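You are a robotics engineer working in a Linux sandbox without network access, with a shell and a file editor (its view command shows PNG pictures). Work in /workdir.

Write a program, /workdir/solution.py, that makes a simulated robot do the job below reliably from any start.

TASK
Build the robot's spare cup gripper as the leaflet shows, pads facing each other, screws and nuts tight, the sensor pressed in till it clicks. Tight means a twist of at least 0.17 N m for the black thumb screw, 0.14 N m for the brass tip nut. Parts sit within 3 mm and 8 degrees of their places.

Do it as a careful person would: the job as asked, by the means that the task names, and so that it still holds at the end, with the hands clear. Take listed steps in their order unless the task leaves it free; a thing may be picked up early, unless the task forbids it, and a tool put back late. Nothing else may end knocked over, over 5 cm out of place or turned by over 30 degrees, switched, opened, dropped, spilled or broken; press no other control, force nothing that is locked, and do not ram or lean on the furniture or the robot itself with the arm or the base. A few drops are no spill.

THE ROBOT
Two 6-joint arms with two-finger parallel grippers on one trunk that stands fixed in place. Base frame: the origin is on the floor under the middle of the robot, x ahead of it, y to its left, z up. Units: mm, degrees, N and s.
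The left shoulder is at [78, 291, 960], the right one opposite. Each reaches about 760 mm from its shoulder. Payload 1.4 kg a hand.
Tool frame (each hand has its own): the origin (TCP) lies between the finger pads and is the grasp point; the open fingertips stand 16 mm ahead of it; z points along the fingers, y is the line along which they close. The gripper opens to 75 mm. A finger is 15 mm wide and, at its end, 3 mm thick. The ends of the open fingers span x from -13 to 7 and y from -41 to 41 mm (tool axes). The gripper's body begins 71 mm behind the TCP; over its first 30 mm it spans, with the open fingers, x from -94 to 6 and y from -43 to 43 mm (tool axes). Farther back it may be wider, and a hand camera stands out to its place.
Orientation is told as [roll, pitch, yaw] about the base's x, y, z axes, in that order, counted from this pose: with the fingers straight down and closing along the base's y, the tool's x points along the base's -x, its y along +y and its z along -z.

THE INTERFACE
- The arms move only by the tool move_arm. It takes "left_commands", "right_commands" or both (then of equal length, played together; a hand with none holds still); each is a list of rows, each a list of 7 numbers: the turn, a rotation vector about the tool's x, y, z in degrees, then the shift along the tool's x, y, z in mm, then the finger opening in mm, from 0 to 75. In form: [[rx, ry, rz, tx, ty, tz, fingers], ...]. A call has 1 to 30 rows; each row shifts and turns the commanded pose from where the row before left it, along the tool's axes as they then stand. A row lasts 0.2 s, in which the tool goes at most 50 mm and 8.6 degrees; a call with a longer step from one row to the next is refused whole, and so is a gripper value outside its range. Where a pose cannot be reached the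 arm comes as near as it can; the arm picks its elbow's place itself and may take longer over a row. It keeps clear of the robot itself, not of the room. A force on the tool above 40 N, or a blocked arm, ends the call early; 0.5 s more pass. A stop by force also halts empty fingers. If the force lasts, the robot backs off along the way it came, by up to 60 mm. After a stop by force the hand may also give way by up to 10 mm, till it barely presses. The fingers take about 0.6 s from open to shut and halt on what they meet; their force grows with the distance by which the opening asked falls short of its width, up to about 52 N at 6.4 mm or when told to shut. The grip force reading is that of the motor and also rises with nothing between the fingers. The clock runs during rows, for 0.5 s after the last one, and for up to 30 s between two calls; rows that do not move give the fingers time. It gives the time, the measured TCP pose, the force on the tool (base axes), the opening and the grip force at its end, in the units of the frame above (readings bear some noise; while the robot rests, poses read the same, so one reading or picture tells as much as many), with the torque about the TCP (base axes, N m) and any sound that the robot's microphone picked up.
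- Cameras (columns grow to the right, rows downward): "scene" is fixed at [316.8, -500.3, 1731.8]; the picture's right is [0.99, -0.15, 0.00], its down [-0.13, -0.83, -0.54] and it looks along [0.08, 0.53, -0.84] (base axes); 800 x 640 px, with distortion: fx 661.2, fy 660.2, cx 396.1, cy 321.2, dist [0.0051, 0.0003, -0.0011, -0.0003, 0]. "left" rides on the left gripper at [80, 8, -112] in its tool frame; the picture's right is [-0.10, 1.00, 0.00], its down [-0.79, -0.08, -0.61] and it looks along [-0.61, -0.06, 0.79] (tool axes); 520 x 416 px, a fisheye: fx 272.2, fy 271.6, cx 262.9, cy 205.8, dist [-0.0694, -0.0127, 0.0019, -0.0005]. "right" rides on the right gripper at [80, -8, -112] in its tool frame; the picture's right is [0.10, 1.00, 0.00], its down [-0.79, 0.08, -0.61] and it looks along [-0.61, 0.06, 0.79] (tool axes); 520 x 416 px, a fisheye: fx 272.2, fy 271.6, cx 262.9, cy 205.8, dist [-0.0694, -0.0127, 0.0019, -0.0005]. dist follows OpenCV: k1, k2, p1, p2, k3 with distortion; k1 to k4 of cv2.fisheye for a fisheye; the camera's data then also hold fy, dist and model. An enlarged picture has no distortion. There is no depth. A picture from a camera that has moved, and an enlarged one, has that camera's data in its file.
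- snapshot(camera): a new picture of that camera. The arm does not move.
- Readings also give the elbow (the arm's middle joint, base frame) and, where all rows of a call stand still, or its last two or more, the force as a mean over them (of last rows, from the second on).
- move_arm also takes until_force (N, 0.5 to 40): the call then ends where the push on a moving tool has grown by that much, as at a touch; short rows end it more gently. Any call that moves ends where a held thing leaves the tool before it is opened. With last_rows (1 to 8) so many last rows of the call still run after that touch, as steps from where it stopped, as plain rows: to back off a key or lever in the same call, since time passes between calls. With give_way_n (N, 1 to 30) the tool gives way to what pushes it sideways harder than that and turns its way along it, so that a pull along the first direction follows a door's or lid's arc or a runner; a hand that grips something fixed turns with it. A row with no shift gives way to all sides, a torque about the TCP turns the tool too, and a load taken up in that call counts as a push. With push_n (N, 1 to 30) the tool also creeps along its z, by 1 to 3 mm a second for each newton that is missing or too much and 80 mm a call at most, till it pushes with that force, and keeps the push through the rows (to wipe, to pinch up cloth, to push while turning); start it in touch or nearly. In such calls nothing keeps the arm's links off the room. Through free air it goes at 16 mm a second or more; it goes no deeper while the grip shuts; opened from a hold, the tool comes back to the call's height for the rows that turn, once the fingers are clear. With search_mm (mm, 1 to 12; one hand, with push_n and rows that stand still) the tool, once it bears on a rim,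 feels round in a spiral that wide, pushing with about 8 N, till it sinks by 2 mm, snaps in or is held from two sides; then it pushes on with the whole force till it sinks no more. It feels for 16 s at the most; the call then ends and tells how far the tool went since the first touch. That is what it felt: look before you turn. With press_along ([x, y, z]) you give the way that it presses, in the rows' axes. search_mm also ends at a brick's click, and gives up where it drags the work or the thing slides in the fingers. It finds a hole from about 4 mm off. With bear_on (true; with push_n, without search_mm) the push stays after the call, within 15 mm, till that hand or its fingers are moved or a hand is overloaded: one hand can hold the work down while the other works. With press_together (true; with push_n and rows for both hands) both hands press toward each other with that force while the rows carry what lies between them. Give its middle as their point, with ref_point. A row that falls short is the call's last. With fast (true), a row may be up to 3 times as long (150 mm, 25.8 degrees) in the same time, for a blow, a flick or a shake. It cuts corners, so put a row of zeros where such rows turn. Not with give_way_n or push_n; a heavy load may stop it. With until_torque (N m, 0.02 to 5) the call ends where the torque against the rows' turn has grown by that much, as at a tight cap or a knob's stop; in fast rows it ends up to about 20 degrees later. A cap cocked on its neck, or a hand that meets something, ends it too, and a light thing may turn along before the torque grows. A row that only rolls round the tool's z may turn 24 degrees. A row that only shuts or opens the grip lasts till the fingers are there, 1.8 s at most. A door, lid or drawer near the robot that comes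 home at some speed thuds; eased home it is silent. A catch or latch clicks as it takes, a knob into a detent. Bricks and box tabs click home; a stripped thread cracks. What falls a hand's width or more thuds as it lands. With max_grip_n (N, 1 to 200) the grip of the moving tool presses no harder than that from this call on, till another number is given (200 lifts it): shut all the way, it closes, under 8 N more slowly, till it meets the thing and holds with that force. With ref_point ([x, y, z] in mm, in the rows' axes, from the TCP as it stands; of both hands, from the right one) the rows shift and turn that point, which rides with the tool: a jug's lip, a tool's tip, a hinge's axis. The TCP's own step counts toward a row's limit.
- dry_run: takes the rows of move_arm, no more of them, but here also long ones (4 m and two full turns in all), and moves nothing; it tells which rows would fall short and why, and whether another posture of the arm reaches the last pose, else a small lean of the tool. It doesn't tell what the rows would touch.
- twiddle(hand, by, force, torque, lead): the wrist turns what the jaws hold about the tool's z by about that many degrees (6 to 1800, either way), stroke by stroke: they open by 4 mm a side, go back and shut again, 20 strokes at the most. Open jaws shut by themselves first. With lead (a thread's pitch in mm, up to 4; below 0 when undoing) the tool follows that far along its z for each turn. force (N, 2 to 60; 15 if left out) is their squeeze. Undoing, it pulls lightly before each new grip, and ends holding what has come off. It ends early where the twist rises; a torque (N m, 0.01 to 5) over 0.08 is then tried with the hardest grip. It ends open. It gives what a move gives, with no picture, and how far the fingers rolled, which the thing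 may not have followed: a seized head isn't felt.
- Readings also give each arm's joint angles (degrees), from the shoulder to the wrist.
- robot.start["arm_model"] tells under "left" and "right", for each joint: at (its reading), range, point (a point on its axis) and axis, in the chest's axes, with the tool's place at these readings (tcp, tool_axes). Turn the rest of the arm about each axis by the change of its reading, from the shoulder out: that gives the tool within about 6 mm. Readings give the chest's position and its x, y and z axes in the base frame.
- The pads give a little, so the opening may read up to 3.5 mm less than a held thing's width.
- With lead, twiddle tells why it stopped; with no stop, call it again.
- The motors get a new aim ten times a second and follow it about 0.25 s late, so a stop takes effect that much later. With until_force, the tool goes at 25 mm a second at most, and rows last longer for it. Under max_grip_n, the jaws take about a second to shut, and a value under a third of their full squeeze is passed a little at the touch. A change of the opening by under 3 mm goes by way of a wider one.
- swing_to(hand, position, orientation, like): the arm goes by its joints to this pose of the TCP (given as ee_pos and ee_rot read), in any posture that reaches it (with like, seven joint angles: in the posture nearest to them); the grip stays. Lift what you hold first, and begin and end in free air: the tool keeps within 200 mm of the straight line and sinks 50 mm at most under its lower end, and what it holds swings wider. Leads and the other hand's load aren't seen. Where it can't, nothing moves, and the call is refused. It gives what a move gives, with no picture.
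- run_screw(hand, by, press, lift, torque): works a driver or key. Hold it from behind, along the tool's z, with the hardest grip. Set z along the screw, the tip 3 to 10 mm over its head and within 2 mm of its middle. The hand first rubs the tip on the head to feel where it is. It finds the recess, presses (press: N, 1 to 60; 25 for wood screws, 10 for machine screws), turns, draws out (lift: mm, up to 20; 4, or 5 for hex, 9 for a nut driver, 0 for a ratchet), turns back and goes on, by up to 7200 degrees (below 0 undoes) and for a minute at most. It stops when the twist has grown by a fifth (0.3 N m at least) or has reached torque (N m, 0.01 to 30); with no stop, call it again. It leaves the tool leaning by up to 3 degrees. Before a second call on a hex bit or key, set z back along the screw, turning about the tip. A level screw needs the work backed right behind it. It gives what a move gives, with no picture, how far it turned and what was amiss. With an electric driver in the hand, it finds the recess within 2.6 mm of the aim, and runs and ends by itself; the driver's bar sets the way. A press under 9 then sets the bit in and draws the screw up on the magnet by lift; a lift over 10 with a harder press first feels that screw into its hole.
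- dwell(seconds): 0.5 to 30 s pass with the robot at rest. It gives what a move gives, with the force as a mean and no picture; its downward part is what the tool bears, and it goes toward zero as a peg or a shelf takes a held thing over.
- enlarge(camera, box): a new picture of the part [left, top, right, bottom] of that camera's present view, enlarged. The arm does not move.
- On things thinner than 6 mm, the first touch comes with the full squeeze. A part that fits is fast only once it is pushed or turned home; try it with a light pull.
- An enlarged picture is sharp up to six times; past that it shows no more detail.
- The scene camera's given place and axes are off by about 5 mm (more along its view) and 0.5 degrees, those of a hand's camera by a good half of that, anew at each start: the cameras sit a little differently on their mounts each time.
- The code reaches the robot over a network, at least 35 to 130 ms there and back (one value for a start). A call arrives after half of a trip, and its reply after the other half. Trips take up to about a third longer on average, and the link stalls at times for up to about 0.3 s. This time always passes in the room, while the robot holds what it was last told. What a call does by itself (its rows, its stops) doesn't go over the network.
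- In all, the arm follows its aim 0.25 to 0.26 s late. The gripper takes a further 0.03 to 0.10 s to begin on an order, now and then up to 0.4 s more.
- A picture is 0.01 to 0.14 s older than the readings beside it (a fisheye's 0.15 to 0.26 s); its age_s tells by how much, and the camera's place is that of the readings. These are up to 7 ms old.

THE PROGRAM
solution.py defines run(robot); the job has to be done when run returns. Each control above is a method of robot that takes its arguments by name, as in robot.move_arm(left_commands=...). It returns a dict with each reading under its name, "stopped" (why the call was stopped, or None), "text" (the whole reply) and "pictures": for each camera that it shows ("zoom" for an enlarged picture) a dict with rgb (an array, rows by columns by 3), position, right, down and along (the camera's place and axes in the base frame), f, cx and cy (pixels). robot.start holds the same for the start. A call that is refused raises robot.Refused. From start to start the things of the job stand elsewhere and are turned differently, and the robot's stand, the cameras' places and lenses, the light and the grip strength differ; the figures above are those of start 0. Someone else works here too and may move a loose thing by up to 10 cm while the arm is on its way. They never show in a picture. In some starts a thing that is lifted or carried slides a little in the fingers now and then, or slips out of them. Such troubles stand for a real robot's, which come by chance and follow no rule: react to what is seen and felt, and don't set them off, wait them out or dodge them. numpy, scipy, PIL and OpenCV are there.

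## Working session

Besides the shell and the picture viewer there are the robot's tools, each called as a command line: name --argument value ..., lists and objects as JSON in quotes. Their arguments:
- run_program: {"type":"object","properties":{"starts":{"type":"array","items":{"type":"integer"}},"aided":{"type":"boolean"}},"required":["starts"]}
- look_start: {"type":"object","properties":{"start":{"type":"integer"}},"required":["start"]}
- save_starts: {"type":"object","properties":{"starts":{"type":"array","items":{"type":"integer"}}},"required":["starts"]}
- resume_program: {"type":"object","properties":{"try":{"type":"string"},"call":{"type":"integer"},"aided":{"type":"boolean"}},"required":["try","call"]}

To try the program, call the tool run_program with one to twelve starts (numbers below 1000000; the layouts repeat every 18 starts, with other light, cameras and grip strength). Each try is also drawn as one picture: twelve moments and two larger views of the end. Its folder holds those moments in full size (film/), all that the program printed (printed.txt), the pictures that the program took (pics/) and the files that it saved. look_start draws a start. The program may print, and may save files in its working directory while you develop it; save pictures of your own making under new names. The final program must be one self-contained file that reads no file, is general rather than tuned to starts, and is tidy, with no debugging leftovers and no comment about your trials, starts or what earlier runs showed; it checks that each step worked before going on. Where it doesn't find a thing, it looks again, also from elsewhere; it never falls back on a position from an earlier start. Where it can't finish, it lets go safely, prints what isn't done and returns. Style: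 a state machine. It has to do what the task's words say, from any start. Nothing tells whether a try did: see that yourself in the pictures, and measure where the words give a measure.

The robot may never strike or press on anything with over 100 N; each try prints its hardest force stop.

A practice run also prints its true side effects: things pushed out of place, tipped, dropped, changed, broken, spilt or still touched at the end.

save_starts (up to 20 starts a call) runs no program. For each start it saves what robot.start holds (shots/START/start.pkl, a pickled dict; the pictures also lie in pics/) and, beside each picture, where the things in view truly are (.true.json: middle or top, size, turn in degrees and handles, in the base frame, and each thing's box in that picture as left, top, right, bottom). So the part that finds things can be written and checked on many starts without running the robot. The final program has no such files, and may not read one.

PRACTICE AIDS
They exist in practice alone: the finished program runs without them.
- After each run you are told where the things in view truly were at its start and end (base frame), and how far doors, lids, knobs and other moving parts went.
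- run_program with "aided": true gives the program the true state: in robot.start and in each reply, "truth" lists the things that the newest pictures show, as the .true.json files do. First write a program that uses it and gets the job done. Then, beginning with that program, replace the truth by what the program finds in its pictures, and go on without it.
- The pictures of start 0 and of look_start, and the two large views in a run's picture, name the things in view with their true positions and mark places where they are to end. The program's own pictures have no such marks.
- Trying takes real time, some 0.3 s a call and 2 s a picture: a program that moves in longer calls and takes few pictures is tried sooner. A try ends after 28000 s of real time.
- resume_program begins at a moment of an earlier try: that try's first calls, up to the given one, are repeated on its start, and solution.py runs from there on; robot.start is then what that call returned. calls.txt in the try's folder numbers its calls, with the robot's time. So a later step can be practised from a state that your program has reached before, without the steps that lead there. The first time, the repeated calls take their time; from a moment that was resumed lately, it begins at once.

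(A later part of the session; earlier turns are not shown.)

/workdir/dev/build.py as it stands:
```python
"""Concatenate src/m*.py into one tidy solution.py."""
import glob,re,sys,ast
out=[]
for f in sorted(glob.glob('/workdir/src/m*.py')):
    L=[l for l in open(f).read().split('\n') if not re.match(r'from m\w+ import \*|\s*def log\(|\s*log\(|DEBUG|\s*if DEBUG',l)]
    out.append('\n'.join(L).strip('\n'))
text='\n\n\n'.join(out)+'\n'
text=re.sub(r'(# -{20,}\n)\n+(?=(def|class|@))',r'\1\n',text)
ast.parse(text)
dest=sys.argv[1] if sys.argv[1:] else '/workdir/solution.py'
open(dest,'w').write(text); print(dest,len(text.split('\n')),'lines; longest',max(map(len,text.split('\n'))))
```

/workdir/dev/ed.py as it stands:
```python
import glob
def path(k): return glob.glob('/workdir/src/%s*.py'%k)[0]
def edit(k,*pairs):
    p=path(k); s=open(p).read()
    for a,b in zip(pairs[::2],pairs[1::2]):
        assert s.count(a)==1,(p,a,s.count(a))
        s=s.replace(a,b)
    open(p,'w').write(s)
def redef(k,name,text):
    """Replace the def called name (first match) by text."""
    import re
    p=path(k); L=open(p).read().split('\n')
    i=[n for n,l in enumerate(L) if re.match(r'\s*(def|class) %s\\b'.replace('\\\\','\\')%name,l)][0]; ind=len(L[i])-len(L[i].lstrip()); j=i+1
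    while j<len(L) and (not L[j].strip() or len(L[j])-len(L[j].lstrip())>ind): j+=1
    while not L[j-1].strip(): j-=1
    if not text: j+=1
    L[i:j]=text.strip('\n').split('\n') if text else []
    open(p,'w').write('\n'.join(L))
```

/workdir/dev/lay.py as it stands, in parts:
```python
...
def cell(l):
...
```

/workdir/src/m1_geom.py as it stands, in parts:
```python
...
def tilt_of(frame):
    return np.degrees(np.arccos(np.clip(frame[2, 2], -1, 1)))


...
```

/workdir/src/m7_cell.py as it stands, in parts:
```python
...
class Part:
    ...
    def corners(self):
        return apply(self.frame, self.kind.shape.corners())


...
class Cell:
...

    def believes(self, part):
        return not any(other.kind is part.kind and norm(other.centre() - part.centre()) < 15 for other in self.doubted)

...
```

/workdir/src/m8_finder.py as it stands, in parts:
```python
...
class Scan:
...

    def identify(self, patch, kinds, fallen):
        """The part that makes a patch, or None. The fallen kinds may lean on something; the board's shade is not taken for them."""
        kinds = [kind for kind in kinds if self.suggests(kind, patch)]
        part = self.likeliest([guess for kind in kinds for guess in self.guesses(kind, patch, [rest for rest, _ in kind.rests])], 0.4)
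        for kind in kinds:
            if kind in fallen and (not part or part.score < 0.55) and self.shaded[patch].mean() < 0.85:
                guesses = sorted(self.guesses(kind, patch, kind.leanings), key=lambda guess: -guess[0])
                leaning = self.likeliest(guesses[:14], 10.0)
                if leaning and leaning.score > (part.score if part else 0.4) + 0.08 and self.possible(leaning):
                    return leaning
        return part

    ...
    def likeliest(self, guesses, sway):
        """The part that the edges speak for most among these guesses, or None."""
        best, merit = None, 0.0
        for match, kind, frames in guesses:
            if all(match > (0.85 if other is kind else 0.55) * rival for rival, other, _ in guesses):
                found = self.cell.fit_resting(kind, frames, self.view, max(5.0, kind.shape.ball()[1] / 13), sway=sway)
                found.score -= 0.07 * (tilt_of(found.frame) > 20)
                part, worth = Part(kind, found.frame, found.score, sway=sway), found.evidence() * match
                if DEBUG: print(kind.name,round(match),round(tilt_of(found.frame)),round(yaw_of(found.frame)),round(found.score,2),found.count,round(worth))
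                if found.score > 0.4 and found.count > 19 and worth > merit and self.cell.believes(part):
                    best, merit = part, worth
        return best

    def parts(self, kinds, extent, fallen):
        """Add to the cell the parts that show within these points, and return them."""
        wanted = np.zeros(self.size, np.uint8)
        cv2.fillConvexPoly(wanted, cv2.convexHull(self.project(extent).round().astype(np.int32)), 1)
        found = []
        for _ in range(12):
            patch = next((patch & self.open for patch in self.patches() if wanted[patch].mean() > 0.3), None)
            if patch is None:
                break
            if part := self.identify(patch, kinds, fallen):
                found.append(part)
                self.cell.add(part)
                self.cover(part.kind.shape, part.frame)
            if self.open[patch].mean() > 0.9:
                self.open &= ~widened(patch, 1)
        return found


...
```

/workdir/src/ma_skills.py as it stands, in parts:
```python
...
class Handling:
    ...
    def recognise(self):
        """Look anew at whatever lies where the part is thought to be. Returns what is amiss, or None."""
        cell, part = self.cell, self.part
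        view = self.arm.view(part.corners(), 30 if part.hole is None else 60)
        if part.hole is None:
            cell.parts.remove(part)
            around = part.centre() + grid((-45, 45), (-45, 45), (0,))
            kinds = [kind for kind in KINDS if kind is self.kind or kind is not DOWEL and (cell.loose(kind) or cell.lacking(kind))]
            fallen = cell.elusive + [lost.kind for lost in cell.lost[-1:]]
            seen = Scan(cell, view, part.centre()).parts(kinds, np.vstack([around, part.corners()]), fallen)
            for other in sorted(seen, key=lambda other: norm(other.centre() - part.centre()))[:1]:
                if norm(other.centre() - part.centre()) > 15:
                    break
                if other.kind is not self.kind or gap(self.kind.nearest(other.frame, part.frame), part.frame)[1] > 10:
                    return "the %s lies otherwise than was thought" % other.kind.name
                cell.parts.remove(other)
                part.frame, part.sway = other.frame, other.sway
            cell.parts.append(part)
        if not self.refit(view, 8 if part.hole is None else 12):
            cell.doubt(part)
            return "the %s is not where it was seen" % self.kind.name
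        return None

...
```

View /workdir/view/m.png

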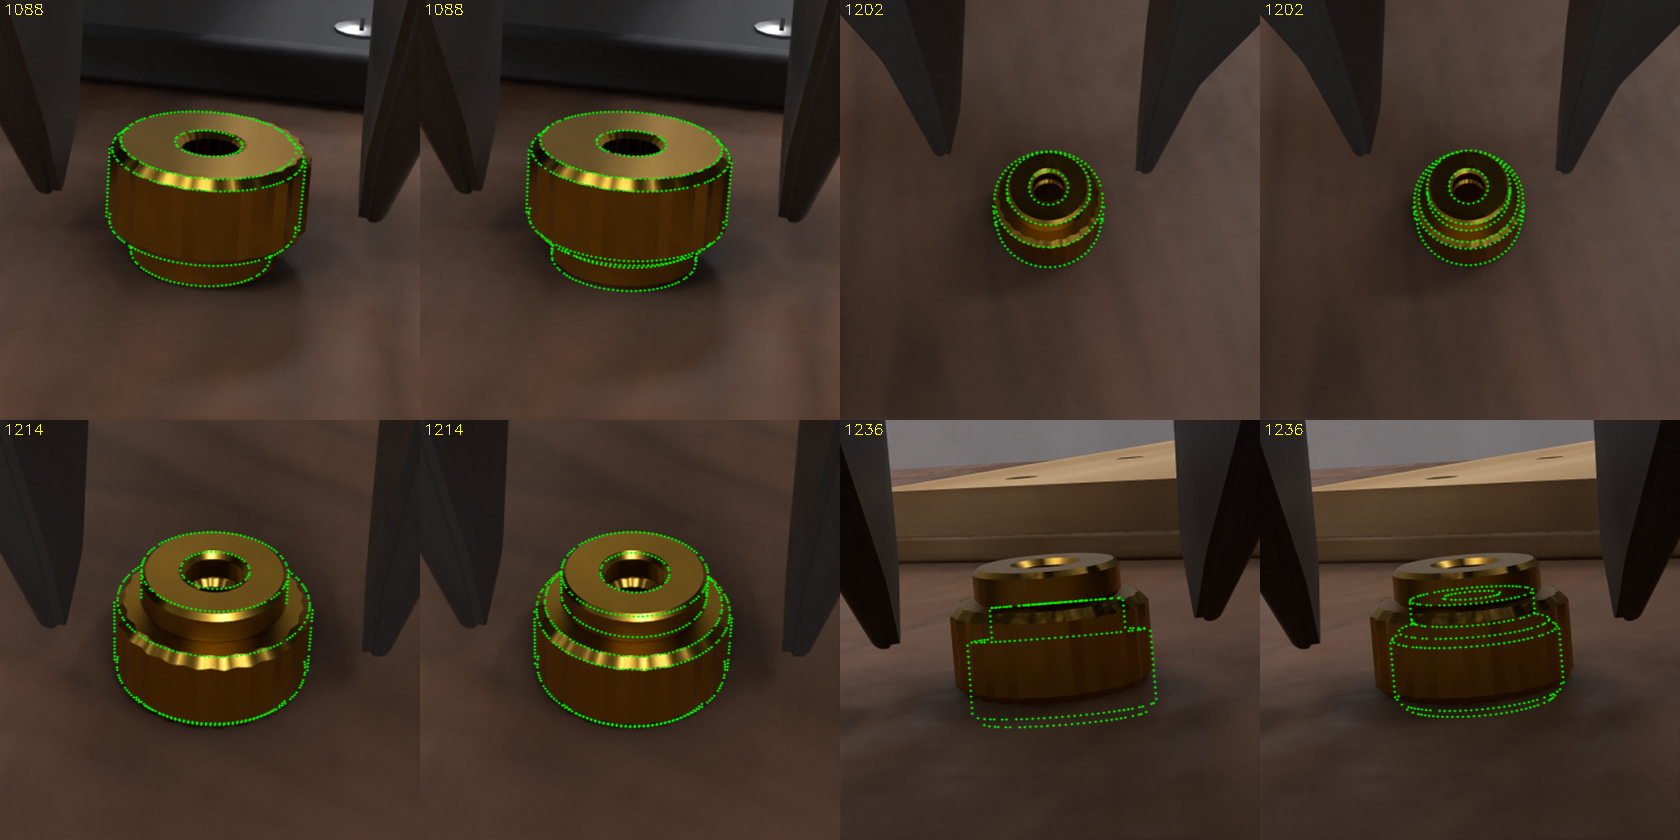

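```bash
cd /workdir/dev && export OMP_NUM_THREADS=1 && cat > e1.py <<'EOF'
from ed import *
edit('m7','''    def believes(self, part):''','''    def fallen(self):
        """The kinds of which one may lie anyhow."""
        return self.elusive + [part.kind for part in self.lost[-1:]]

    def believes(self, part):''')
edit('ma','''            fallen = cell.elusive + [lost.kind for lost in cell.lost[-1:]]
''','','''np.vstack([around, part.corners()]), fallen)''','''np.vstack([around, part.corners()]), cell.fallen())''')
edit('m8','''                found.score -= 0.07 * (tilt_of(found.frame) > 20)
''','''                tossed = kind.round and kind in self.cell.fallen()
                found.score -= 0.07 * (20 < tilt_of(found.frame) <= (170 if tossed else 180))
''',
'''def identify(self, patch, kinds, fallen):
        """The part that makes a patch, or None. The fallen kinds may lean on something; the board's shade is not taken for them."""''',
'''def identify(self, patch, kinds, askew):
        """The part that makes a patch, or None. askew: the kinds that may lean on something."""''',
'''if kind in fallen and''','''if kind in askew and''',
'''def parts(self, kinds, extent, fallen):''','''def parts(self, kinds, extent, askew):''',
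'''self.identify(patch, kinds, fallen):''','''self.identify(patch, kinds, askew):''')
EOF
python e1.py; cat t10.py | head -60; cat ../runs/041_start201/printed.txt ../runs/041_start202/printed.txt ../runs/041_start196/printed.txt| cut -c1-150
```

```text
from off import *
import time,re
class Stop(Exception): pass
def risk(c,P):
    L=m.apply(m.inv(c.housing),P[:,:3]); s=20+0.3*P[:,3]
    return 0.6*np.exp(-(190-L[:,1])/s)+0.3*np.exp(-np.maximum(L[:,1]+190,0)/s)
tot=np.zeros((2,4)); ims=[]
for a in sys.argv[1:]:
    for l in open(rundir(a)+'/log.txt'):
        if ' STATE offer' not in l: continue
        n=int(l.split()[0]); out=[]; im=np.full((330,400,3),255,np.uint8)
        for new in (0,1):
            job,nm,R=load(a,n); h=job.handling; arm=h.arm; c=job.cell; got=[]; lacks=[]
            if not arm.held: break
            def play(cmds,**k): got.extend(cmds); raise Stop
            arm.play=play; lk=arm.lack; arm.lack=lambda *x:(lacks.append(lk(*x)),lacks[-1])[1]
            if not new: arm.low_route=arm.level_route
            t=time.time()
            try: arm.travel(h.tool_for(h.seat.top+14))
            except Stop: pass
            t=time.time()-t; J=arm.chain.inverse(got)[0]; T=[arm.tool_at(j) for j in J]
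            P=np.array([np.r_[m.apply(x@arm.grasp,h.kind.weight_centre),m.apply(x@arm.grasp,h.kind.shape.corners())[:,2].min()-740] for x in T])
            r=risk(c,P); rooms=[arm.room_at(m.blend(x,y,s)) for x,y in zip([arm.tool()]+T,T) for s in (.5,1)]
            tot[new]+=(r.sum()*.2,r.mean(),len(r),1); out.append('rows %2d risk %.2f mean %.3f room %4.1f dj %2.0f tries %d %.2fs'%(len(r),r.sum()*.2,r.mean(),min(rooms),np.abs(np.diff(J,axis=0)).max(),len(lacks),t))
            L=m.apply(m.inv(c.housing),P[:,:3]); col=(0,0,255) if not new else (0,150,0)
            cv2.polylines(im,[np.c_[200+L[:,0]*.4,90+L[:,1]*.4].astype(np.int32)],False,col); cv2.polylines(im,[np.c_[200+L[:,0]*.4,320-P[:,3]*.5].astype(np.int32)],False,col)
        else:
            cv2.rectangle(im,(154,79),(246,101),0); cv2.line(im,(0,166),(400,166),0); cv2.rectangle(im,(154,285),(246,320),0); cv2.putText(im,h.kind.name,(3,14),0,.5,0); ims.append(im)
            print(a,n,'%-11s'%h.kind.name,' | '.join(out))
print(tot/tot[0,3]); ims=ims[:16]; ims+=[ims[0]*0]*(-len(ims)%4); cv2.imwrite('/workdir/view/m.png',np.vstack([np.hstack(ims[i:i+4]) for i in range(0,len(ims),4)]))
print(arm.chain.limits)
Setback: the cover does not go home
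Setback: the jaws lost the tip nut
The gripper is built.
Setback: the pinion slipped out of the jaws
Setback: the pinion lies otherwise than was thought
Setback: the pinion is not where it was seen
Setback: the pinion is not where it was seen
Setback: the pinion is not where it was seen
Setback: no arm can bring the pinion to its seat
Setback: no arm can bring the pinion to its seat
Setback: the left arm was stopped on its way: stopped in row 11 (left hand): the held thing left the tool; the commanded pose is now the measured one
Setback: no arm can bring the dowel to its seat
Setback: no arm can bring the dowel to its seat
Setback: the sensor slipped out of the jaws
The gripper is built.
Setback: the jaw rack is not where it was seen
Setback: the right arm was stopped on its way: stopped in row 15 (right hand): the held thing left the tool; the commanded pose is now the measured on
Setback: the right arm was stopped on its way: stopped in row 14 (right hand): the held thing left the tool; the commanded pose is now the measured on
Setback: the cover slipped out of the jaws
Setback: no arm can bring the cover to its seat
Setback: no arm can bring the cover to its seat
Setback: no arm can bring the cover to its seat
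Setback: no arm can bring the cover to its seat
Setback: the cover is not where it was seen
Setback: the left arm was stopped on its way: stopped in row 15 (left hand): the held thing left the tool; the commanded pose is now the measured one
Setback: no arm can bring the cover to its seat
Setback: no arm can bring the cover to its seat
Setback: no arm can bring the cover to its seat
Not done: cover not in place, thumb screw not in place, thumb screw not in place, sensor not in place, finger not in place, finger not in place, pad n
```

```bash
cd /workdir && export OMP_NUM_THREADS=1 && python dev/build.py && python -c "import solution" && python -m pyflakes solution.py 2>&1 | head; wc -l solution.py; awk '{ if (length>m) m=length } END {print m}' solution.py; cp solution.py snap/solution_042.py; cd dev; python t13.py 2>&1 | cut -c1-120 | head -4
```

```text
/workdir/solution.py 2905 lines; longest 136
python3.13: No module named pyflakes
2904 solution.py
136
202 79 pinion [597. 436. 744.] tilt 0 score 0.75 count 77 sway 0.4 open 1.00 fill 0.93 room 13.2 low 740.0
040s190 1156 pad [398. -36. 758.] tilt 64 score 0.56 count 81 sway 10.0 open 0.37 fill 0.37 room 0.4 low 740.9
040s190 1163 pad [401. -43. 758.] tilt 63 score 0.74 count 178 sway 10.0 open 0.54 fill 0.54 room 3.8 low 740.8
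040s186 834 pad [624. -53. 755.] tilt 88 score 0.82 count 136 sway 10.0 open 0.81 fill 0.81 room 6.5 low 744.3
```

run_program --starts '[204,205,206,207,208,209,210,211,212,213,214,215]'

```text
start 204: the program ran to its end; ended at 2106 s after 1450 calls; force stops 0; side effects: none; picture: runs/042_start204/film.png
truly, at the start (base frame, mm): brass pinion middle [381.0, 57.0, 745.0], turned 77.0 degrees; blue cover middle [432.0, 418.0, 755.0], turned -68.0 degrees; jaw rack middle [477.0, 235.0, 786.0], turned 14.0 degrees; steel dowel middle [365.0, -83.0, 759.0], turned -88.0 degrees; white finger middle [563.0, -290.0, 768.0], turned -176.0 degrees; orange pad middle [582.0, -15.0, 762.0], turned -3.0 degrees; grey tip plate middle [598.0, 213.0, 744.0], turned -19.0 degrees; jaw rack middle [318.0, 279.0, 786.0], turned 93.0 degrees; steel dowel middle [367.0, -133.0, 759.0], turned -88.0 degrees; white finger middle [608.0, -205.0, 768.0], turned -45.0 degrees; orange pad middle [353.0, -367.0, 762.0], turned 33.0 degrees; grey tip plate middle [351.0, 11.0, 744.0], turned 50.0 degrees; cup sensor middle [301.0, -131.0, 750.0], turned -98.0 degrees; black thumb screw middle [604.0, 89.0, 758.0], turned -67.0 degrees; brass tip nut middle [501.0, -40.0, 747.0], turned -147.0 degrees; black thumb screw middle [326.0, 145.0, 758.0], turned 19.0 degrees
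truly, at the end (base frame, mm): brass pinion middle [480.0, 100.0, 805.0], turned 90.0 degrees; blue cover middle [480.0, 100.0, 813.0], turned -90.0 degrees; jaw rack middle [475.0, 77.0, 846.0], turned -91.0 degrees; steel dowel middle [497.0, 186.0, 813.0], turned -54.0 degrees; white finger middle [481.0, 154.0, 846.0], turned 90.0 degrees; orange pad middle [481.0, 59.0, 850.0], turned -91.0 degrees; grey tip plate middle [480.0, 46.0, 878.0], turned -91.0 degrees; jaw rack middle [485.0, 122.0, 846.0], turned 90.0 degrees; steel dowel middle [463.0, 14.0, 813.0], turned -59.0 degrees; white finger middle [480.0, 45.0, 846.0], turned -91.0 degrees; orange pad middle [481.0, 140.0, 850.0], turned 90.0 degrees; grey tip plate middle [481.0, 153.0, 878.0], turned 90.0 degrees; cup sensor middle [480.0, 100.0, 820.0], turned -82.0 degrees; black thumb screw middle [480.0, -2.0, 820.0], turned -101.0 degrees; brass tip nut middle [480.0, 42.0, 890.0], turned 113.0 degrees; black thumb screw middle [480.0, 202.0, 820.0], turned -7.0 degrees
Setback: the left arm was stopped on its way: stopped in row 14 (left hand): the held thing left the tool; the commanded pose is now the measured one
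Setback: the tip plate is not in its seat
The gripper is built.

start 205: the program ran to its end; ended at 1847 s after 1346 calls; force stops 0; side effects: none; picture: runs/042_start205/film.png
truly, at the start (base frame, mm): brass pinion middle [479.0, 339.0, 745.0], turned -66.0 degrees; blue cover middle [353.0, 314.0, 755.0], turned -84.0 degrees; jaw rack middle [489.0, 198.0, 786.0], turned 82.0 degrees; white finger middle [578.0, -24.0, 768.0], turned -80.0 degrees; orange pad middle [392.0, -500.0, 762.0], turned 104.0 degrees; grey tip plate middle [353.0, 148.0, 744.0], turned -169.0 degrees; jaw rack middle [374.0, 77.0, 786.0], turned 33.0 degrees; steel dowel middle [340.0, -232.0, 759.0], turned -93.0 degrees; white finger middle [589.0, -198.0, 768.0], turned 91.0 degrees; orange pad middle [471.0, -173.0, 762.0], turned -167.0 degrees; grey tip plate middle [517.0, -133.0, 744.0], turned 159.0 degrees; cup sensor middle [472.0, -320.0, 750.0], turned -126.0 degrees; black thumb screw middle [536.0, -274.0, 758.0], turned -19.0 degrees; brass tip nut middle [599.0, -328.0, 747.0], turned 2.0 degrees; black thumb screw middle [598.0, -140.0, 758.0], turned -173.0 degrees; brass tip nut middle [522.0, -488.0, 747.0], turned 93.0 degrees
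truly, at the end (base frame, mm): brass pinion middle [480.0, 0.0, 805.0], turned -90.0 degrees; blue cover middle [480.0, 0.0, 813.0], turned -90.0 degrees; jaw rack middle [485.0, 23.0, 846.0], turned 89.0 degrees; steel dowel middle [463.0, -86.0, 813.0], turned -170.0 degrees; white finger middle [479.0, -54.0, 846.0], turned -90.0 degrees; orange pad middle [479.0, -40.0, 850.0], turned -90.0 degrees; grey tip plate middle [480.0, 54.0, 878.0], turned 89.0 degrees; jaw rack middle [475.0, -22.0, 846.0], turned -90.0 degrees; white finger middle [480.0, 55.0, 846.0], turned 89.0 degrees; orange pad middle [480.0, 40.0, 850.0], turned 89.0 degrees; grey tip plate middle [480.0, -53.0, 878.0], turned -90.0 degrees; cup sensor middle [480.0, 0.0, 820.0], turned -108.0 degrees; black thumb screw middle [480.0, -102.0, 820.0], turned -50.0 degrees; brass tip nut middle [480.0, 58.0, 890.0], turned 0.0 degrees; black thumb screw middle [480.0, 102.0, 820.0], turned 155.0 degrees; brass tip nut middle [480.0, -58.0, 890.0], turned 127.0 degrees
The gripper is built.

start 206: the program ran to its end; ended at 1779 s after 1201 calls; force stops 0; side effects: none; picture: runs/042_start206/film.png
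truly, at the start (base frame, mm): brass pinion middle [334.0, 235.0, 745.0], turned 113.0 degrees; blue cover middle [362.0, 454.0, 755.0], turned -102.0 degrees; jaw rack middle [473.0, 391.0, 786.0], turned -57.0 degrees; steel dowel middle [360.0, 10.0, 759.0], turned -90.0 degrees; white finger middle [353.0, 190.0, 768.0], turned 12.0 degrees; orange pad middle [338.0, 127.0, 762.0], turned 129.0 degrees; grey tip plate middle [400.0, 281.0, 744.0], turned 63.0 degrees; jaw rack middle [556.0, 528.0, 786.0], turned 77.0 degrees; steel dowel middle [360.0, -40.0, 759.0], turned -90.0 degrees; white finger middle [572.0, 179.0, 768.0], turned -45.0 degrees; orange pad middle [556.0, -133.0, 762.0], turned -34.0 degrees; grey tip plate middle [574.0, 41.0, 744.0], turned -60.0 degrees; cup sensor middle [301.0, -91.0, 750.0], turned -112.0 degrees; black thumb screw middle [592.0, 109.0, 758.0], turned 79.0 degrees; brass tip nut middle [483.0, -4.0, 747.0], turned 153.0 degrees; black thumb screw middle [568.0, -75.0, 758.0], turned 143.0 degrees
truly, at the end (base frame, mm): brass pinion middle [480.0, 200.0, 805.0], turned 0.0 degrees; blue cover middle [480.0, 200.0, 813.0], turned -90.0 degrees; jaw rack middle [485.0, 221.0, 846.0], turned 90.0 degrees; white finger middle [481.0, 253.0, 846.0], turned 90.0 degrees; orange pad middle [480.0, 160.0, 850.0], turned -93.0 degrees; grey tip plate middle [480.0, 252.0, 878.0], turned 90.0 degrees; jaw rack middle [475.0, 177.0, 846.0], turned -91.0 degrees; steel dowel middle [463.0, 114.0, 813.0], turned 161.0 degrees; white finger middle [480.0, 145.0, 846.0], turned -93.0 degrees; orange pad middle [481.0, 239.0, 850.0], turned 90.0 degrees; grey tip plate middle [480.0, 147.0, 878.0], turned -91.0 degrees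; cup sensor middle [480.0, 200.0, 820.0], turned -99.0 degrees; black thumb screw middle [480.0, 302.0, 820.0], turned 80.0 degrees; brass tip nut middle [480.0, 257.0, 890.0], turned -158.0 degrees; black thumb screw middle [480.0, 98.0, 820.0], turned 121.0 degrees; brass tip nut middle [480.0, 142.0, 890.0], turned 8.0 degrees
Setback: the tip plate is not where it was seen
The gripper is built.

start 207: the program ran to its end; ended at 2296 s after 1535 calls; force stops 0; side effects: none; picture: runs/042_start207/film.png
truly, at the start (base frame, mm): brass pinion middle [422.0, 52.0, 745.0], turned 18.0 degrees; blue cover middle [434.0, 460.0, 755.0], turned -93.0 degrees; jaw rack middle [600.0, 372.0, 786.0], turned -132.0 degrees; steel dowel middle [436.0, -69.0, 759.0], turned -89.0 degrees; white finger middle [692.0, -129.0, 768.0], turned -100.0 degrees; orange pad middle [400.0, 168.0, 762.0], turned 91.0 degrees; grey tip plate middle [418.0, 263.0, 744.0], turned -135.0 degrees; jaw rack middle [637.0, 508.0, 786.0], turned 157.0 degrees; white finger middle [607.0, -182.0, 768.0], turned 168.0 degrees; orange pad middle [568.0, -179.0, 747.0], turned -103.0 degrees; grey tip plate middle [615.0, -50.0, 744.0], turned 100.0 degrees; cup sensor middle [468.0, 12.0, 750.0], turned -179.0 degrees; black thumb screw middle [677.0, -314.0, 758.0], turned -157.0 degrees; brass tip nut middle [487.0, -337.0, 747.0], turned 151.0 degrees; black thumb screw middle [400.0, -247.0, 758.0], turned 84.0 degrees; brass tip nut middle [668.0, -246.0, 747.0], turned -178.0 degrees
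truly, at the end (base frame, mm): brass pinion middle [530.0, 150.0, 805.0], turned 0.0 degrees; blue cover middle [530.0, 150.0, 813.0], turned 90.0 degrees; jaw rack middle [526.0, 128.0, 846.0], turned -90.0 degrees; steel dowel middle [547.0, 236.0, 813.0], turned 172.0 degrees; white finger middle [531.0, 96.0, 846.0], turned -90.0 degrees; orange pad middle [531.0, 190.0, 850.0], turned 90.0 degrees; grey tip plate middle [531.0, 97.0, 878.0], turned -90.0 degrees; jaw rack middle [535.0, 173.0, 846.0], turned 90.0 degrees; steel dowel middle [513.0, 64.0, 813.0], turned -24.0 degrees; white finger middle [530.0, 205.0, 846.0], turned 90.0 degrees; orange pad middle [531.0, 111.0, 850.0], turned -90.0 degrees; grey tip plate middle [530.0, 204.0, 878.0], turned 89.0 degrees; cup sensor middle [530.0, 150.0, 820.0], turned 167.0 degrees; black thumb screw middle [530.0, 252.0, 820.0], turned 96.0 degrees; brass tip nut middle [530.0, 208.0, 890.0], turned -155.0 degrees; black thumb screw middle [530.0, 48.0, 820.0], turned 67.0 degrees
Setback: the cover slipped out of the jaws
Setback: the cover is not where it was seen
Setback: no arm can bring the cover to its seat
Setback: the finger does not go in
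Setback: the finger lies otherwise than was thought
Setback: the finger lies otherwise than was thought
The gripper is built.

start 208: the program ran to its end; ended at 1860 s after 1189 calls; force stops 0; side effects: none; picture: runs/042_start208/film.png
truly, at the start (base frame, mm): brass pinion middle [480.0, 108.0, 745.0], turned 166.0 degrees; blue cover middle [375.0, 10.0, 755.0], turned -93.0 degrees; jaw rack middle [501.0, -15.0, 786.0], turned -99.0 degrees; steel dowel middle [343.0, -381.0, 759.0], turned -81.0 degrees; white finger middle [352.0, -301.0, 768.0], turned -29.0 degrees; orange pad middle [517.0, -682.0, 762.0], turned 24.0 degrees; grey tip plate middle [365.0, -245.0, 744.0], turned -92.0 degrees; jaw rack middle [642.0, 168.0, 786.0], turned -98.0 degrees; steel dowel middle [351.0, -430.0, 759.0], turned -81.0 degrees; white finger middle [411.0, -707.0, 768.0], turned -1.0 degrees; orange pad middle [605.0, -537.0, 762.0], turned -118.0 degrees; grey tip plate middle [586.0, -149.0, 744.0], turned 178.0 degrees; cup sensor middle [590.0, -251.0, 750.0], turned 69.0 degrees; black thumb screw middle [328.0, -180.0, 758.0], turned 103.0 degrees; brass tip nut middle [530.0, -545.0, 747.0], turned -9.0 degrees; black thumb screw middle [515.0, -427.0, 758.0], turned -95.0 degrees
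truly, at the end (base frame, mm): blue cover middle [480.0, -199.0, 813.0], turned 90.0 degrees; jaw rack middle [475.0, -221.0, 846.0], turned -91.0 degrees; steel dowel middle [497.0, -114.0, 813.0], turned 26.0 degrees; white finger middle [480.0, -253.0, 846.0], turned -92.0 degrees; orange pad middle [480.0, -159.0, 850.0], turned 90.0 degrees; grey tip plate middle [480.0, -252.0, 878.0], turned -91.0 degrees; jaw rack middle [485.0, -177.0, 846.0], turned 90.0 degrees; steel dowel middle [463.0, -286.0, 813.0], turned -130.0 degrees; white finger middle [480.0, -145.0, 846.0], turned 90.0 degrees; orange pad middle [481.0, -239.0, 850.0], turned -92.0 degrees; grey tip plate middle [480.0, -146.0, 878.0], turned 90.0 degrees; cup sensor middle [480.0, -199.0, 820.0], turned 89.0 degrees; black thumb screw middle [480.0, -302.0, 820.0], turned -40.0 degrees; brass tip nut middle [480.0, -257.0, 890.0], turned 6.0 degrees; black thumb screw middle [480.0, -98.0, 820.0], turned -43.0 degrees; brass tip nut middle [480.0, -141.0, 890.0], turned 54.0 degrees
The gripper is built.

start 209: the program ran to its end; ended at 1925 s after 1326 calls; force stops 0; side effects: none; picture: runs/042_start209/film.png
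truly, at the start (base frame, mm): brass pinion middle [601.0, 164.0, 745.0], turned -2.0 degrees; blue cover middle [354.0, 245.0, 755.0], turned -89.0 degrees; jaw rack middle [514.0, 238.0, 786.0], turned -108.0 degrees; steel dowel middle [360.0, -190.0, 759.0], turned -90.0 degrees; white finger middle [593.0, -49.0, 768.0], turned 127.0 degrees; orange pad middle [491.0, -362.0, 762.0], turned -40.0 degrees; grey tip plate middle [440.0, 164.0, 744.0], turned -108.0 degrees; jaw rack middle [484.0, 429.0, 786.0], turned -124.0 degrees; steel dowel middle [360.0, -240.0, 759.0], turned -90.0 degrees; white finger middle [566.0, -263.0, 768.0], turned -7.0 degrees; orange pad middle [565.0, -134.0, 762.0], turned 142.0 degrees; grey tip plate middle [370.0, -72.0, 744.0], turned -48.0 degrees; cup sensor middle [580.0, -371.0, 750.0], turned 45.0 degrees; black thumb screw middle [507.0, -145.0, 758.0], turned 30.0 degrees; brass tip nut middle [529.0, -206.0, 747.0], turned -103.0 degrees; black thumb screw middle [319.0, -219.0, 758.0], turned -51.0 degrees
truly, at the end (base frame, mm): brass pinion middle [480.0, 0.0, 805.0], turned 0.0 degrees; blue cover middle [480.0, 1.0, 813.0], turned -90.0 degrees; jaw rack middle [475.0, -21.0, 846.0], turned -90.0 degrees; steel dowel middle [497.0, 86.0, 813.0], turned -102.0 degrees; white finger middle [480.0, 56.0, 846.0], turned 90.0 degrees; orange pad middle [480.0, 42.0, 850.0], turned 90.0 degrees; grey tip plate middle [480.0, 55.0, 878.0], turned 90.0 degrees; jaw rack middle [485.0, 24.0, 846.0], turned 90.0 degrees; steel dowel middle [463.0, -86.0, 813.0], turned -173.0 degrees; white finger middle [480.0, -53.0, 846.0], turned -90.0 degrees; orange pad middle [480.0, -38.0, 850.0], turned -90.0 degrees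; grey tip plate middle [480.0, -52.0, 878.0], turned -90.0 degrees; cup sensor middle [480.0, 1.0, 820.0], turned 70.0 degrees; black thumb screw middle [480.0, -102.0, 820.0], turned -16.0 degrees; brass tip nut middle [480.0, 59.0, 890.0], turned -124.0 degrees; black thumb screw middle [480.0, 102.0, 820.0], turned 117.0 degrees
Setback: the right arm was stopped on its way: stopped in row 9 (right hand): the held thing left the tool; the commanded pose is now the measured one
The gripper is built.

start 210: the program ran to its end; ended at 1646 s after 1076 calls; force stops 0; side effects: none; picture: runs/042_start210/film.png
truly, at the start (base frame, mm): brass pinion middle [501.0, 431.0, 745.0], turned -17.0 degrees; blue cover middle [340.0, 327.0, 755.0], turned -93.0 degrees; jaw rack middle [509.0, 287.0, 786.0], turned -177.0 degrees; steel dowel middle [342.0, -111.0, 759.0], turned -85.0 degrees; white finger middle [495.0, -285.0, 768.0], turned -72.0 degrees; orange pad middle [564.0, -15.0, 762.0], turned 109.0 degrees; grey tip plate middle [635.0, -59.0, 744.0], turned -69.0 degrees; jaw rack middle [504.0, 546.0, 786.0], turned 176.0 degrees; steel dowel middle [346.0, -161.0, 759.0], turned -85.0 degrees; white finger middle [502.0, -422.0, 768.0], turned -85.0 degrees; orange pad middle [373.0, -407.0, 762.0], turned -42.0 degrees; grey tip plate middle [415.0, -36.0, 744.0], turned 171.0 degrees; cup sensor middle [384.0, 56.0, 750.0], turned 61.0 degrees; black thumb screw middle [486.0, -85.0, 758.0], turned 31.0 degrees; brass tip nut middle [652.0, -224.0, 747.0], turned 109.0 degrees; black thumb screw middle [553.0, -179.0, 758.0], turned -15.0 degrees
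truly, at the end (base frame, mm): brass pinion middle [480.0, 100.0, 805.0], turned 0.0 degrees; blue cover middle [481.0, 100.0, 813.0], turned 90.0 degrees; jaw rack middle [485.0, 122.0, 846.0], turned 89.0 degrees; white finger middle [480.0, 44.0, 846.0], turned -90.0 degrees; orange pad middle [481.0, 59.0, 850.0], turned -90.0 degrees; grey tip plate middle [480.0, 46.0, 878.0], turned -90.0 degrees; jaw rack middle [475.0, 76.0, 846.0], turned -90.0 degrees; steel dowel middle [463.0, 14.0, 813.0], turned -58.0 degrees; white finger middle [480.0, 154.0, 846.0], turned 89.0 degrees; orange pad middle [480.0, 139.0, 850.0], turned 90.0 degrees; grey tip plate middle [480.0, 153.0, 878.0], turned 89.0 degrees; cup sensor middle [481.0, 100.0, 820.0], turned 87.0 degrees; black thumb screw middle [480.0, -2.0, 820.0], turned 6.0 degrees; brass tip nut middle [480.0, 157.0, 890.0], turned 160.0 degrees; black thumb screw middle [480.0, 202.0, 820.0], turned -55.0 degrees; brass tip nut middle [480.0, 41.0, 890.0], turned 174.0 degrees
The gripper is built.

start 211: the program ran to its end; ended at 2492 s after 1619 calls; force stops 1, the hardest at 46 N; side effects: none; picture: runs/042_start211/film.png
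truly, at the start (base frame, mm): brass pinion middle [412.0, 237.0, 745.0], turned -169.0 degrees; blue cover middle [358.0, 389.0, 755.0], turned -84.0 degrees; jaw rack middle [508.0, 238.0, 786.0], turned -15.0 degrees; steel dowel middle [368.0, -111.0, 759.0], turned -91.0 degrees; white finger middle [555.0, -94.0, 768.0], turned 87.0 degrees; orange pad middle [586.0, -173.0, 762.0], turned -73.0 degrees; grey tip plate middle [619.0, 136.0, 744.0], turned 83.0 degrees; jaw rack middle [466.0, 370.0, 786.0], turned -4.0 degrees; steel dowel middle [368.0, -161.0, 759.0], turned -91.0 degrees; white finger middle [585.0, -42.0, 768.0], turned -146.0 degrees; orange pad middle [585.0, -320.0, 762.0], turned -114.0 degrees; grey tip plate middle [326.0, 211.0, 744.0], turned 42.0 degrees; cup sensor middle [307.0, -161.0, 750.0], turned 77.0 degrees; black thumb screw middle [596.0, -259.0, 758.0], turned 11.0 degrees; brass tip nut middle [465.0, -406.0, 747.0], turned 136.0 degrees; black thumb screw middle [351.0, 110.0, 758.0], turned -9.0 degrees
truly, at the end (base frame, mm): brass pinion middle [480.0, 100.0, 805.0], turned 180.0 degrees; blue cover middle [480.0, 100.0, 813.0], turned 90.0 degrees; jaw rack middle [475.0, 79.0, 846.0], turned -90.0 degrees; steel dowel middle [497.0, 186.0, 813.0], turned -70.0 degrees; white finger middle [480.0, 153.0, 846.0], turned 89.0 degrees; orange pad middle [479.0, 139.0, 850.0], turned 89.0 degrees; grey tip plate middle [480.0, 48.0, 878.0], turned -90.0 degrees; jaw rack middle [484.0, 121.0, 846.0], turned 89.0 degrees; steel dowel middle [463.0, 14.0, 813.0], turned -56.0 degrees; white finger middle [479.0, 46.0, 846.0], turned -88.0 degrees; orange pad middle [479.0, 61.0, 850.0], turned -88.0 degrees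; grey tip plate middle [480.0, 152.0, 878.0], turned 88.0 degrees; cup sensor middle [480.0, 100.0, 820.0], turned 132.0 degrees; black thumb screw middle [480.0, -2.0, 820.0], turned 15.0 degrees; brass tip nut middle [480.0, 43.0, 890.0], turned 173.0 degrees; black thumb screw middle [480.0, 202.0, 820.0], turned 43.0 degrees
Setback: the jaw rack is not where it was seen
Setback: the jaw rack is not in its seat
Setback: the jaw rack is not where it was seen
Setback: the jaw rack is not where it was seen
Setback: no jaw rack is in sight
Setback: the jaw rack is not where it was seen
Setback: the right arm was stopped on its way: stopped in row 12 (right hand): the force on the tool passed its limit at 46 N (the readings are from after the stop); the commanded pose is now the measured one
The gripper is built.

start 212: the program ran to its end; ended at 1451 s after 982 calls; force stops 0; side effects: none; picture: runs/042_start212/film.png
truly, at the start (base frame, mm): brass pinion middle [375.0, 558.0, 745.0], turned 25.0 degrees; blue cover middle [40.0, 576.0, 755.0], turned -51.0 degrees; jaw rack middle [152.0, 675.0, 786.0], turned -91.0 degrees; steel dowel middle [326.0, 227.0, 759.0], turned -41.0 degrees; white finger middle [200.0, 363.0, 768.0], turned 106.0 degrees; orange pad middle [569.0, 255.0, 762.0], turned 23.0 degrees; grey tip plate middle [499.0, 416.0, 744.0], turned 36.0 degrees; jaw rack middle [345.0, 603.0, 786.0], turned 45.0 degrees; steel dowel middle [364.0, 194.0, 759.0], turned -41.0 degrees; white finger middle [495.0, 259.0, 768.0], turned -36.0 degrees; orange pad middle [598.0, 210.0, 762.0], turned -143.0 degrees; grey tip plate middle [263.0, 336.0, 744.0], turned 22.0 degrees; cup sensor middle [559.0, 404.0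, 750.0], turned 53.0 degrees; black thumb screw middle [585.0, 320.0, 758.0], turned -54.0 degrees; brass tip nut middle [484.0, 361.0, 747.0], turned -48.0 degrees; black thumb screw middle [651.0, 338.0, 758.0], turned 101.0 degrees
truly, at the end (base frame, mm): brass pinion middle [304.0, 446.0, 805.0], turned -44.0 degrees; blue cover middle [304.0, 446.0, 813.0], turned 135.0 degrees; jaw rack middle [316.0, 427.0, 846.0], turned -46.0 degrees; white finger middle [265.0, 484.0, 846.0], turned 135.0 degrees; orange pad middle [332.0, 418.0, 850.0], turned -46.0 degrees; grey tip plate middle [340.0, 408.0, 878.0], turned -45.0 degrees; jaw rack middle [291.0, 466.0, 846.0], turned 135.0 degrees; steel dowel middle [353.0, 373.0, 813.0], turned -79.0 degrees; white finger middle [341.0, 407.0, 846.0], turned -46.0 degrees; orange pad middle [275.0, 474.0, 850.0], turned 135.0 degrees; grey tip plate middle [266.0, 483.0, 878.0], turned 135.0 degrees; cup sensor middle [304.0, 446.0, 820.0], turned 88.0 degrees; black thumb screw middle [376.0, 373.0, 820.0], turned -128.0 degrees; brass tip nut middle [262.0, 487.0, 890.0], turned -39.0 degrees; black thumb screw middle [232.0, 518.0, 820.0], turned 99.0 degrees; brass tip nut middle [344.0, 405.0, 890.0], turned 10.0 degrees
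Setback: the left arm was stopped on its way: stopped in row 10 (left hand): the held thing left the tool; the commanded pose is now the measured one
Setback: the pinion is not in its seat
Setback: the jaw rack slipped out of the jaws
The gripper is built.

start 213: the program ran to its end; ended at 2043 s after 1338 calls; force stops 0; side effects: none; picture: runs/042_start213/film.png
truly, at the start (base frame, mm): brass pinion middle [567.0, 134.0, 745.0], turned 22.0 degrees; blue cover middle [391.0, 436.0, 755.0], turned -109.0 degrees; jaw rack middle [547.0, 352.0, 786.0], turned 49.0 degrees; steel dowel middle [349.0, -12.0, 759.0], turned -80.0 degrees; white finger middle [466.0, -362.0, 768.0], turned 146.0 degrees; orange pad middle [616.0, 84.0, 762.0], turned 75.0 degrees; grey tip plate middle [571.0, -24.0, 744.0], turned 22.0 degrees; jaw rack middle [598.0, 503.0, 786.0], turned 154.0 degrees; steel dowel middle [358.0, -62.0, 759.0], turned -80.0 degrees; white finger middle [516.0, -99.0, 768.0], turned -148.0 degrees; orange pad middle [570.0, 34.0, 762.0], turned -165.0 degrees; grey tip plate middle [344.0, 155.0, 744.0], turned 39.0 degrees; cup sensor middle [375.0, 66.0, 750.0], turned -147.0 degrees; black thumb screw middle [317.0, 280.0, 758.0], turned -70.0 degrees; brass tip nut middle [491.0, -281.0, 747.0], turned -138.0 degrees; black thumb screw middle [368.0, 255.0, 758.0], turned 47.0 degrees
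truly, at the end (base frame, mm): blue cover middle [480.0, 150.0, 813.0], turned 90.0 degrees; jaw rack middle [485.0, 172.0, 846.0], turned 89.0 degrees; steel dowel middle [497.0, 236.0, 813.0], turned 85.0 degrees; white finger middle [480.0, 205.0, 846.0], turned 90.0 degrees; orange pad middle [480.0, 190.0, 850.0], turned 90.0 degrees; grey tip plate middle [480.0, 98.0, 878.0], turned -89.0 degrees; jaw rack middle [475.0, 128.0, 846.0], turned -90.0 degrees; steel dowel middle [463.0, 64.0, 813.0], turned 98.0 degrees; white finger middle [480.0, 96.0, 846.0], turned -89.0 degrees; orange pad middle [479.0, 111.0, 850.0], turned -89.0 degrees; grey tip plate middle [480.0, 203.0, 878.0], turned 89.0 degrees; cup sensor middle [480.0, 150.0, 820.0], turned 93.0 degrees; black thumb screw middle [480.0, 48.0, 820.0], turned -87.0 degrees; brass tip nut middle [480.0, 208.0, 890.0], turned -132.0 degrees; black thumb screw middle [480.0, 252.0, 820.0], turned -3.0 degrees; brass tip nut middle [480.0, 93.0, 890.0], turned 13.0 degrees
Setback: the jaw rack slipped out of the jaws
The gripper is built.

start 214: the program ran to its end; ended at 956 s after 671 calls; force stops 0; side effects: none; picture: runs/042_start214/film.png
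truly, at the start (base frame, mm): brass pinion middle [550.0, 159.0, 745.0], turned 81.0 degrees; blue cover middle [673.0, 280.0, 755.0], turned -135.0 degrees; jaw rack middle [716.0, 185.0, 786.0], turned -139.0 degrees; steel dowel middle [332.0, -35.0, 759.0], turned -135.0 degrees; white finger middle [440.0, -328.0, 768.0], turned 143.0 degrees; orange pad middle [531.0, -251.0, 762.0], turned -151.0 degrees; grey tip plate middle [380.0, 87.0, 744.0], turned -20.0 degrees; jaw rack middle [730.0, -30.0, 786.0], turned -117.0 degrees; steel dowel middle [297.0, -71.0, 759.0], turned -135.0 degrees; white finger middle [445.0, -171.0, 768.0], turned -153.0 degrees; orange pad middle [477.0, 92.0, 762.0], turned -8.0 degrees; grey tip plate middle [401.0, -11.0, 744.0], turned 96.0 degrees; cup sensor middle [490.0, -111.0, 750.0], turned 174.0 degrees; black thumb screw middle [698.0, 90.0, 758.0], turned 161.0 degrees; brass tip nut middle [313.0, 27.0, 747.0], turned -9.0 degrees; black thumb screw middle [633.0, -99.0, 758.0], turned -111.0 degrees
truly, at the end (base frame, mm): brass pinion middle [551.0, 15.0, 805.0], turned 45.0 degrees; blue cover middle [673.0, 280.0, 755.0], turned -135.0 degrees; jaw rack middle [532.0, 2.0, 846.0], turned -135.0 degrees; steel dowel middle [369.0, -39.0, 769.0], turned -143.0 degrees; white finger middle [440.0, -328.0, 768.0], turned 143.0 degrees; orange pad middle [531.0, -251.0, 762.0], turned -151.0 degrees; grey tip plate middle [380.0, 87.0, 744.0], turned -20.0 degrees; jaw rack middle [571.0, 27.0, 846.0], turned 45.0 degrees; steel dowel middle [479.0, -34.0, 813.0], turned -127.0 degrees; white finger middle [445.0, -171.0, 768.0], turned -153.0 degrees; orange pad middle [477.0, 92.0, 762.0], turned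 -8.0 degrees; grey tip plate middle [401.0, -11.0, 744.0], turned 96.0 degrees; cup sensor middle [490.0, -111.0, 750.0], turned 174.0 degrees; black thumb screw middle [698.0, 90.0, 758.0], turned 161.0 degrees; brass tip nut middle [313.0, 27.0, 747.0], turned -9.0 degrees; black thumb screw middle [633.0, -99.0, 758.0], turned -111.0 degrees
Setback: the right arm was stopped on its way: stopped in row 10 (right hand): the held thing left the tool; the commanded pose is now the measured one
Setback: the right arm was stopped on its way: stopped in row 8 (right hand): the held thing left the tool; the commanded pose is now the measured one
Setback: no dowel is in sight
Setback: the jaws did not close on the dowel
Setback: the jaws did not close on the dowel
Setback: the jaws did not close on the dowel
Setback: the dowel is not where it was seen
Setback: no dowel is in sight
Setback: the jaws did not close on the dowel
Setback: the jaws did not close on the dowel
Setback: the jaws did not close on the dowel
Setback: the jaws did not close on the dowel
Not done: dowel not in place, cover not in place, thumb screw not in place, thumb screw not in place, sensor not in place, finger not in place, finger not in place, pad not in place, pad not in place, tip plate not in place, tip plate not in place, tip nut not in place, tip nut not in place

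start 215: the program ran to its end; ended at 1050 s after 557 calls; force stops 0; side effects: none; picture: runs/042_start215/film.png
truly, at the start (base frame, mm): brass pinion middle [500.0, 291.0, 745.0], turned -54.0 degrees; blue cover middle [424.0, 412.0, 755.0], turned -92.0 degrees; jaw rack middle [359.0, 432.0, 786.0], turned -91.0 degrees; steel dowel middle [476.0, 13.0, 759.0], turned -93.0 degrees; white finger middle [385.0, 187.0, 768.0], turned -141.0 degrees; orange pad middle [578.0, -264.0, 762.0], turned -136.0 degrees; grey tip plate middle [357.0, 304.0, 744.0], turned 129.0 degrees; jaw rack middle [586.0, 310.0, 786.0], turned 158.0 degrees; steel dowel middle [473.0, -37.0, 759.0], turned -93.0 degrees; white finger middle [612.0, 111.0, 768.0], turned 32.0 degrees; orange pad middle [526.0, -263.0, 762.0], turned 69.0 degrees; grey tip plate middle [548.0, 384.0, 744.0], turned 65.0 degrees; cup sensor middle [390.0, -208.0, 750.0], turned 87.0 degrees; black thumb screw middle [623.0, 235.0, 758.0], turned -76.0 degrees; brass tip nut middle [638.0, -180.0, 747.0], turned 111.0 degrees; black thumb screw middle [641.0, -111.0, 758.0], turned 11.0 degrees
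truly, at the end (base frame, mm): brass pinion middle [530.0, 150.0, 805.0], turned 0.0 degrees; blue cover middle [424.0, 412.0, 755.0], turned -92.0 degrees; jaw rack middle [607.0, 323.0, 745.0], turned -85.0 degrees; steel dowel middle [476.0, 13.0, 759.0], turned -93.0 degrees; white finger middle [385.0, 187.0, 768.0], turned -141.0 degrees; orange pad middle [578.0, -264.0, 762.0], turned -136.0 degrees; grey tip plate middle [357.0, 304.0, 744.0], turned 129.0 degrees; jaw rack middle [534.0, 172.0, 846.0], turned 90.0 degrees; steel dowel middle [473.0, -37.0, 759.0], turned -93.0 degrees; white finger middle [413.0, 87.0, 768.0], turned 60.0 degrees; orange pad middle [526.0, -263.0, 762.0], turned 69.0 degrees; grey tip plate middle [548.0, 384.0, 744.0], turned 65.0 degrees; cup sensor middle [390.0, -208.0, 750.0], turned 87.0 degrees; black thumb screw middle [623.0, 235.0, 758.0], turned -76.0 degrees; brass tip nut middle [638.0, -180.0, 747.0], turned 111.0 degrees; black thumb screw middle [641.0, -111.0, 758.0], turned 11.0 degrees
Setback: the left arm was stopped on its way: stopped in row 14 (left hand): the held thing left the tool; the commanded pose is now the measured one
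Setback: no arm can bring the jaw rack to its seat
Setback: the jaw rack is not where it was seen
Setback: no jaw rack is in sight
Setback: no arm can bring the jaw rack to its seat
Setback: no arm can bring the jaw rack to its seat
Setback: no jaw rack is in sight
Setback: no arm can bring the jaw rack to its seat
Setback: no arm can bring the jaw rack to its seat
Setback: no jaw rack is in sight
Not done: jaw rack not in place, dowel not in place, dowel not in place, cover not in place, thumb screw not in place, thumb screw not in place, sensor not in place, finger not in place, finger not in place, pad not in place, pad not in place, tip plate not in place, tip plate not in place, tip nut not in place, tip nut not in place
```

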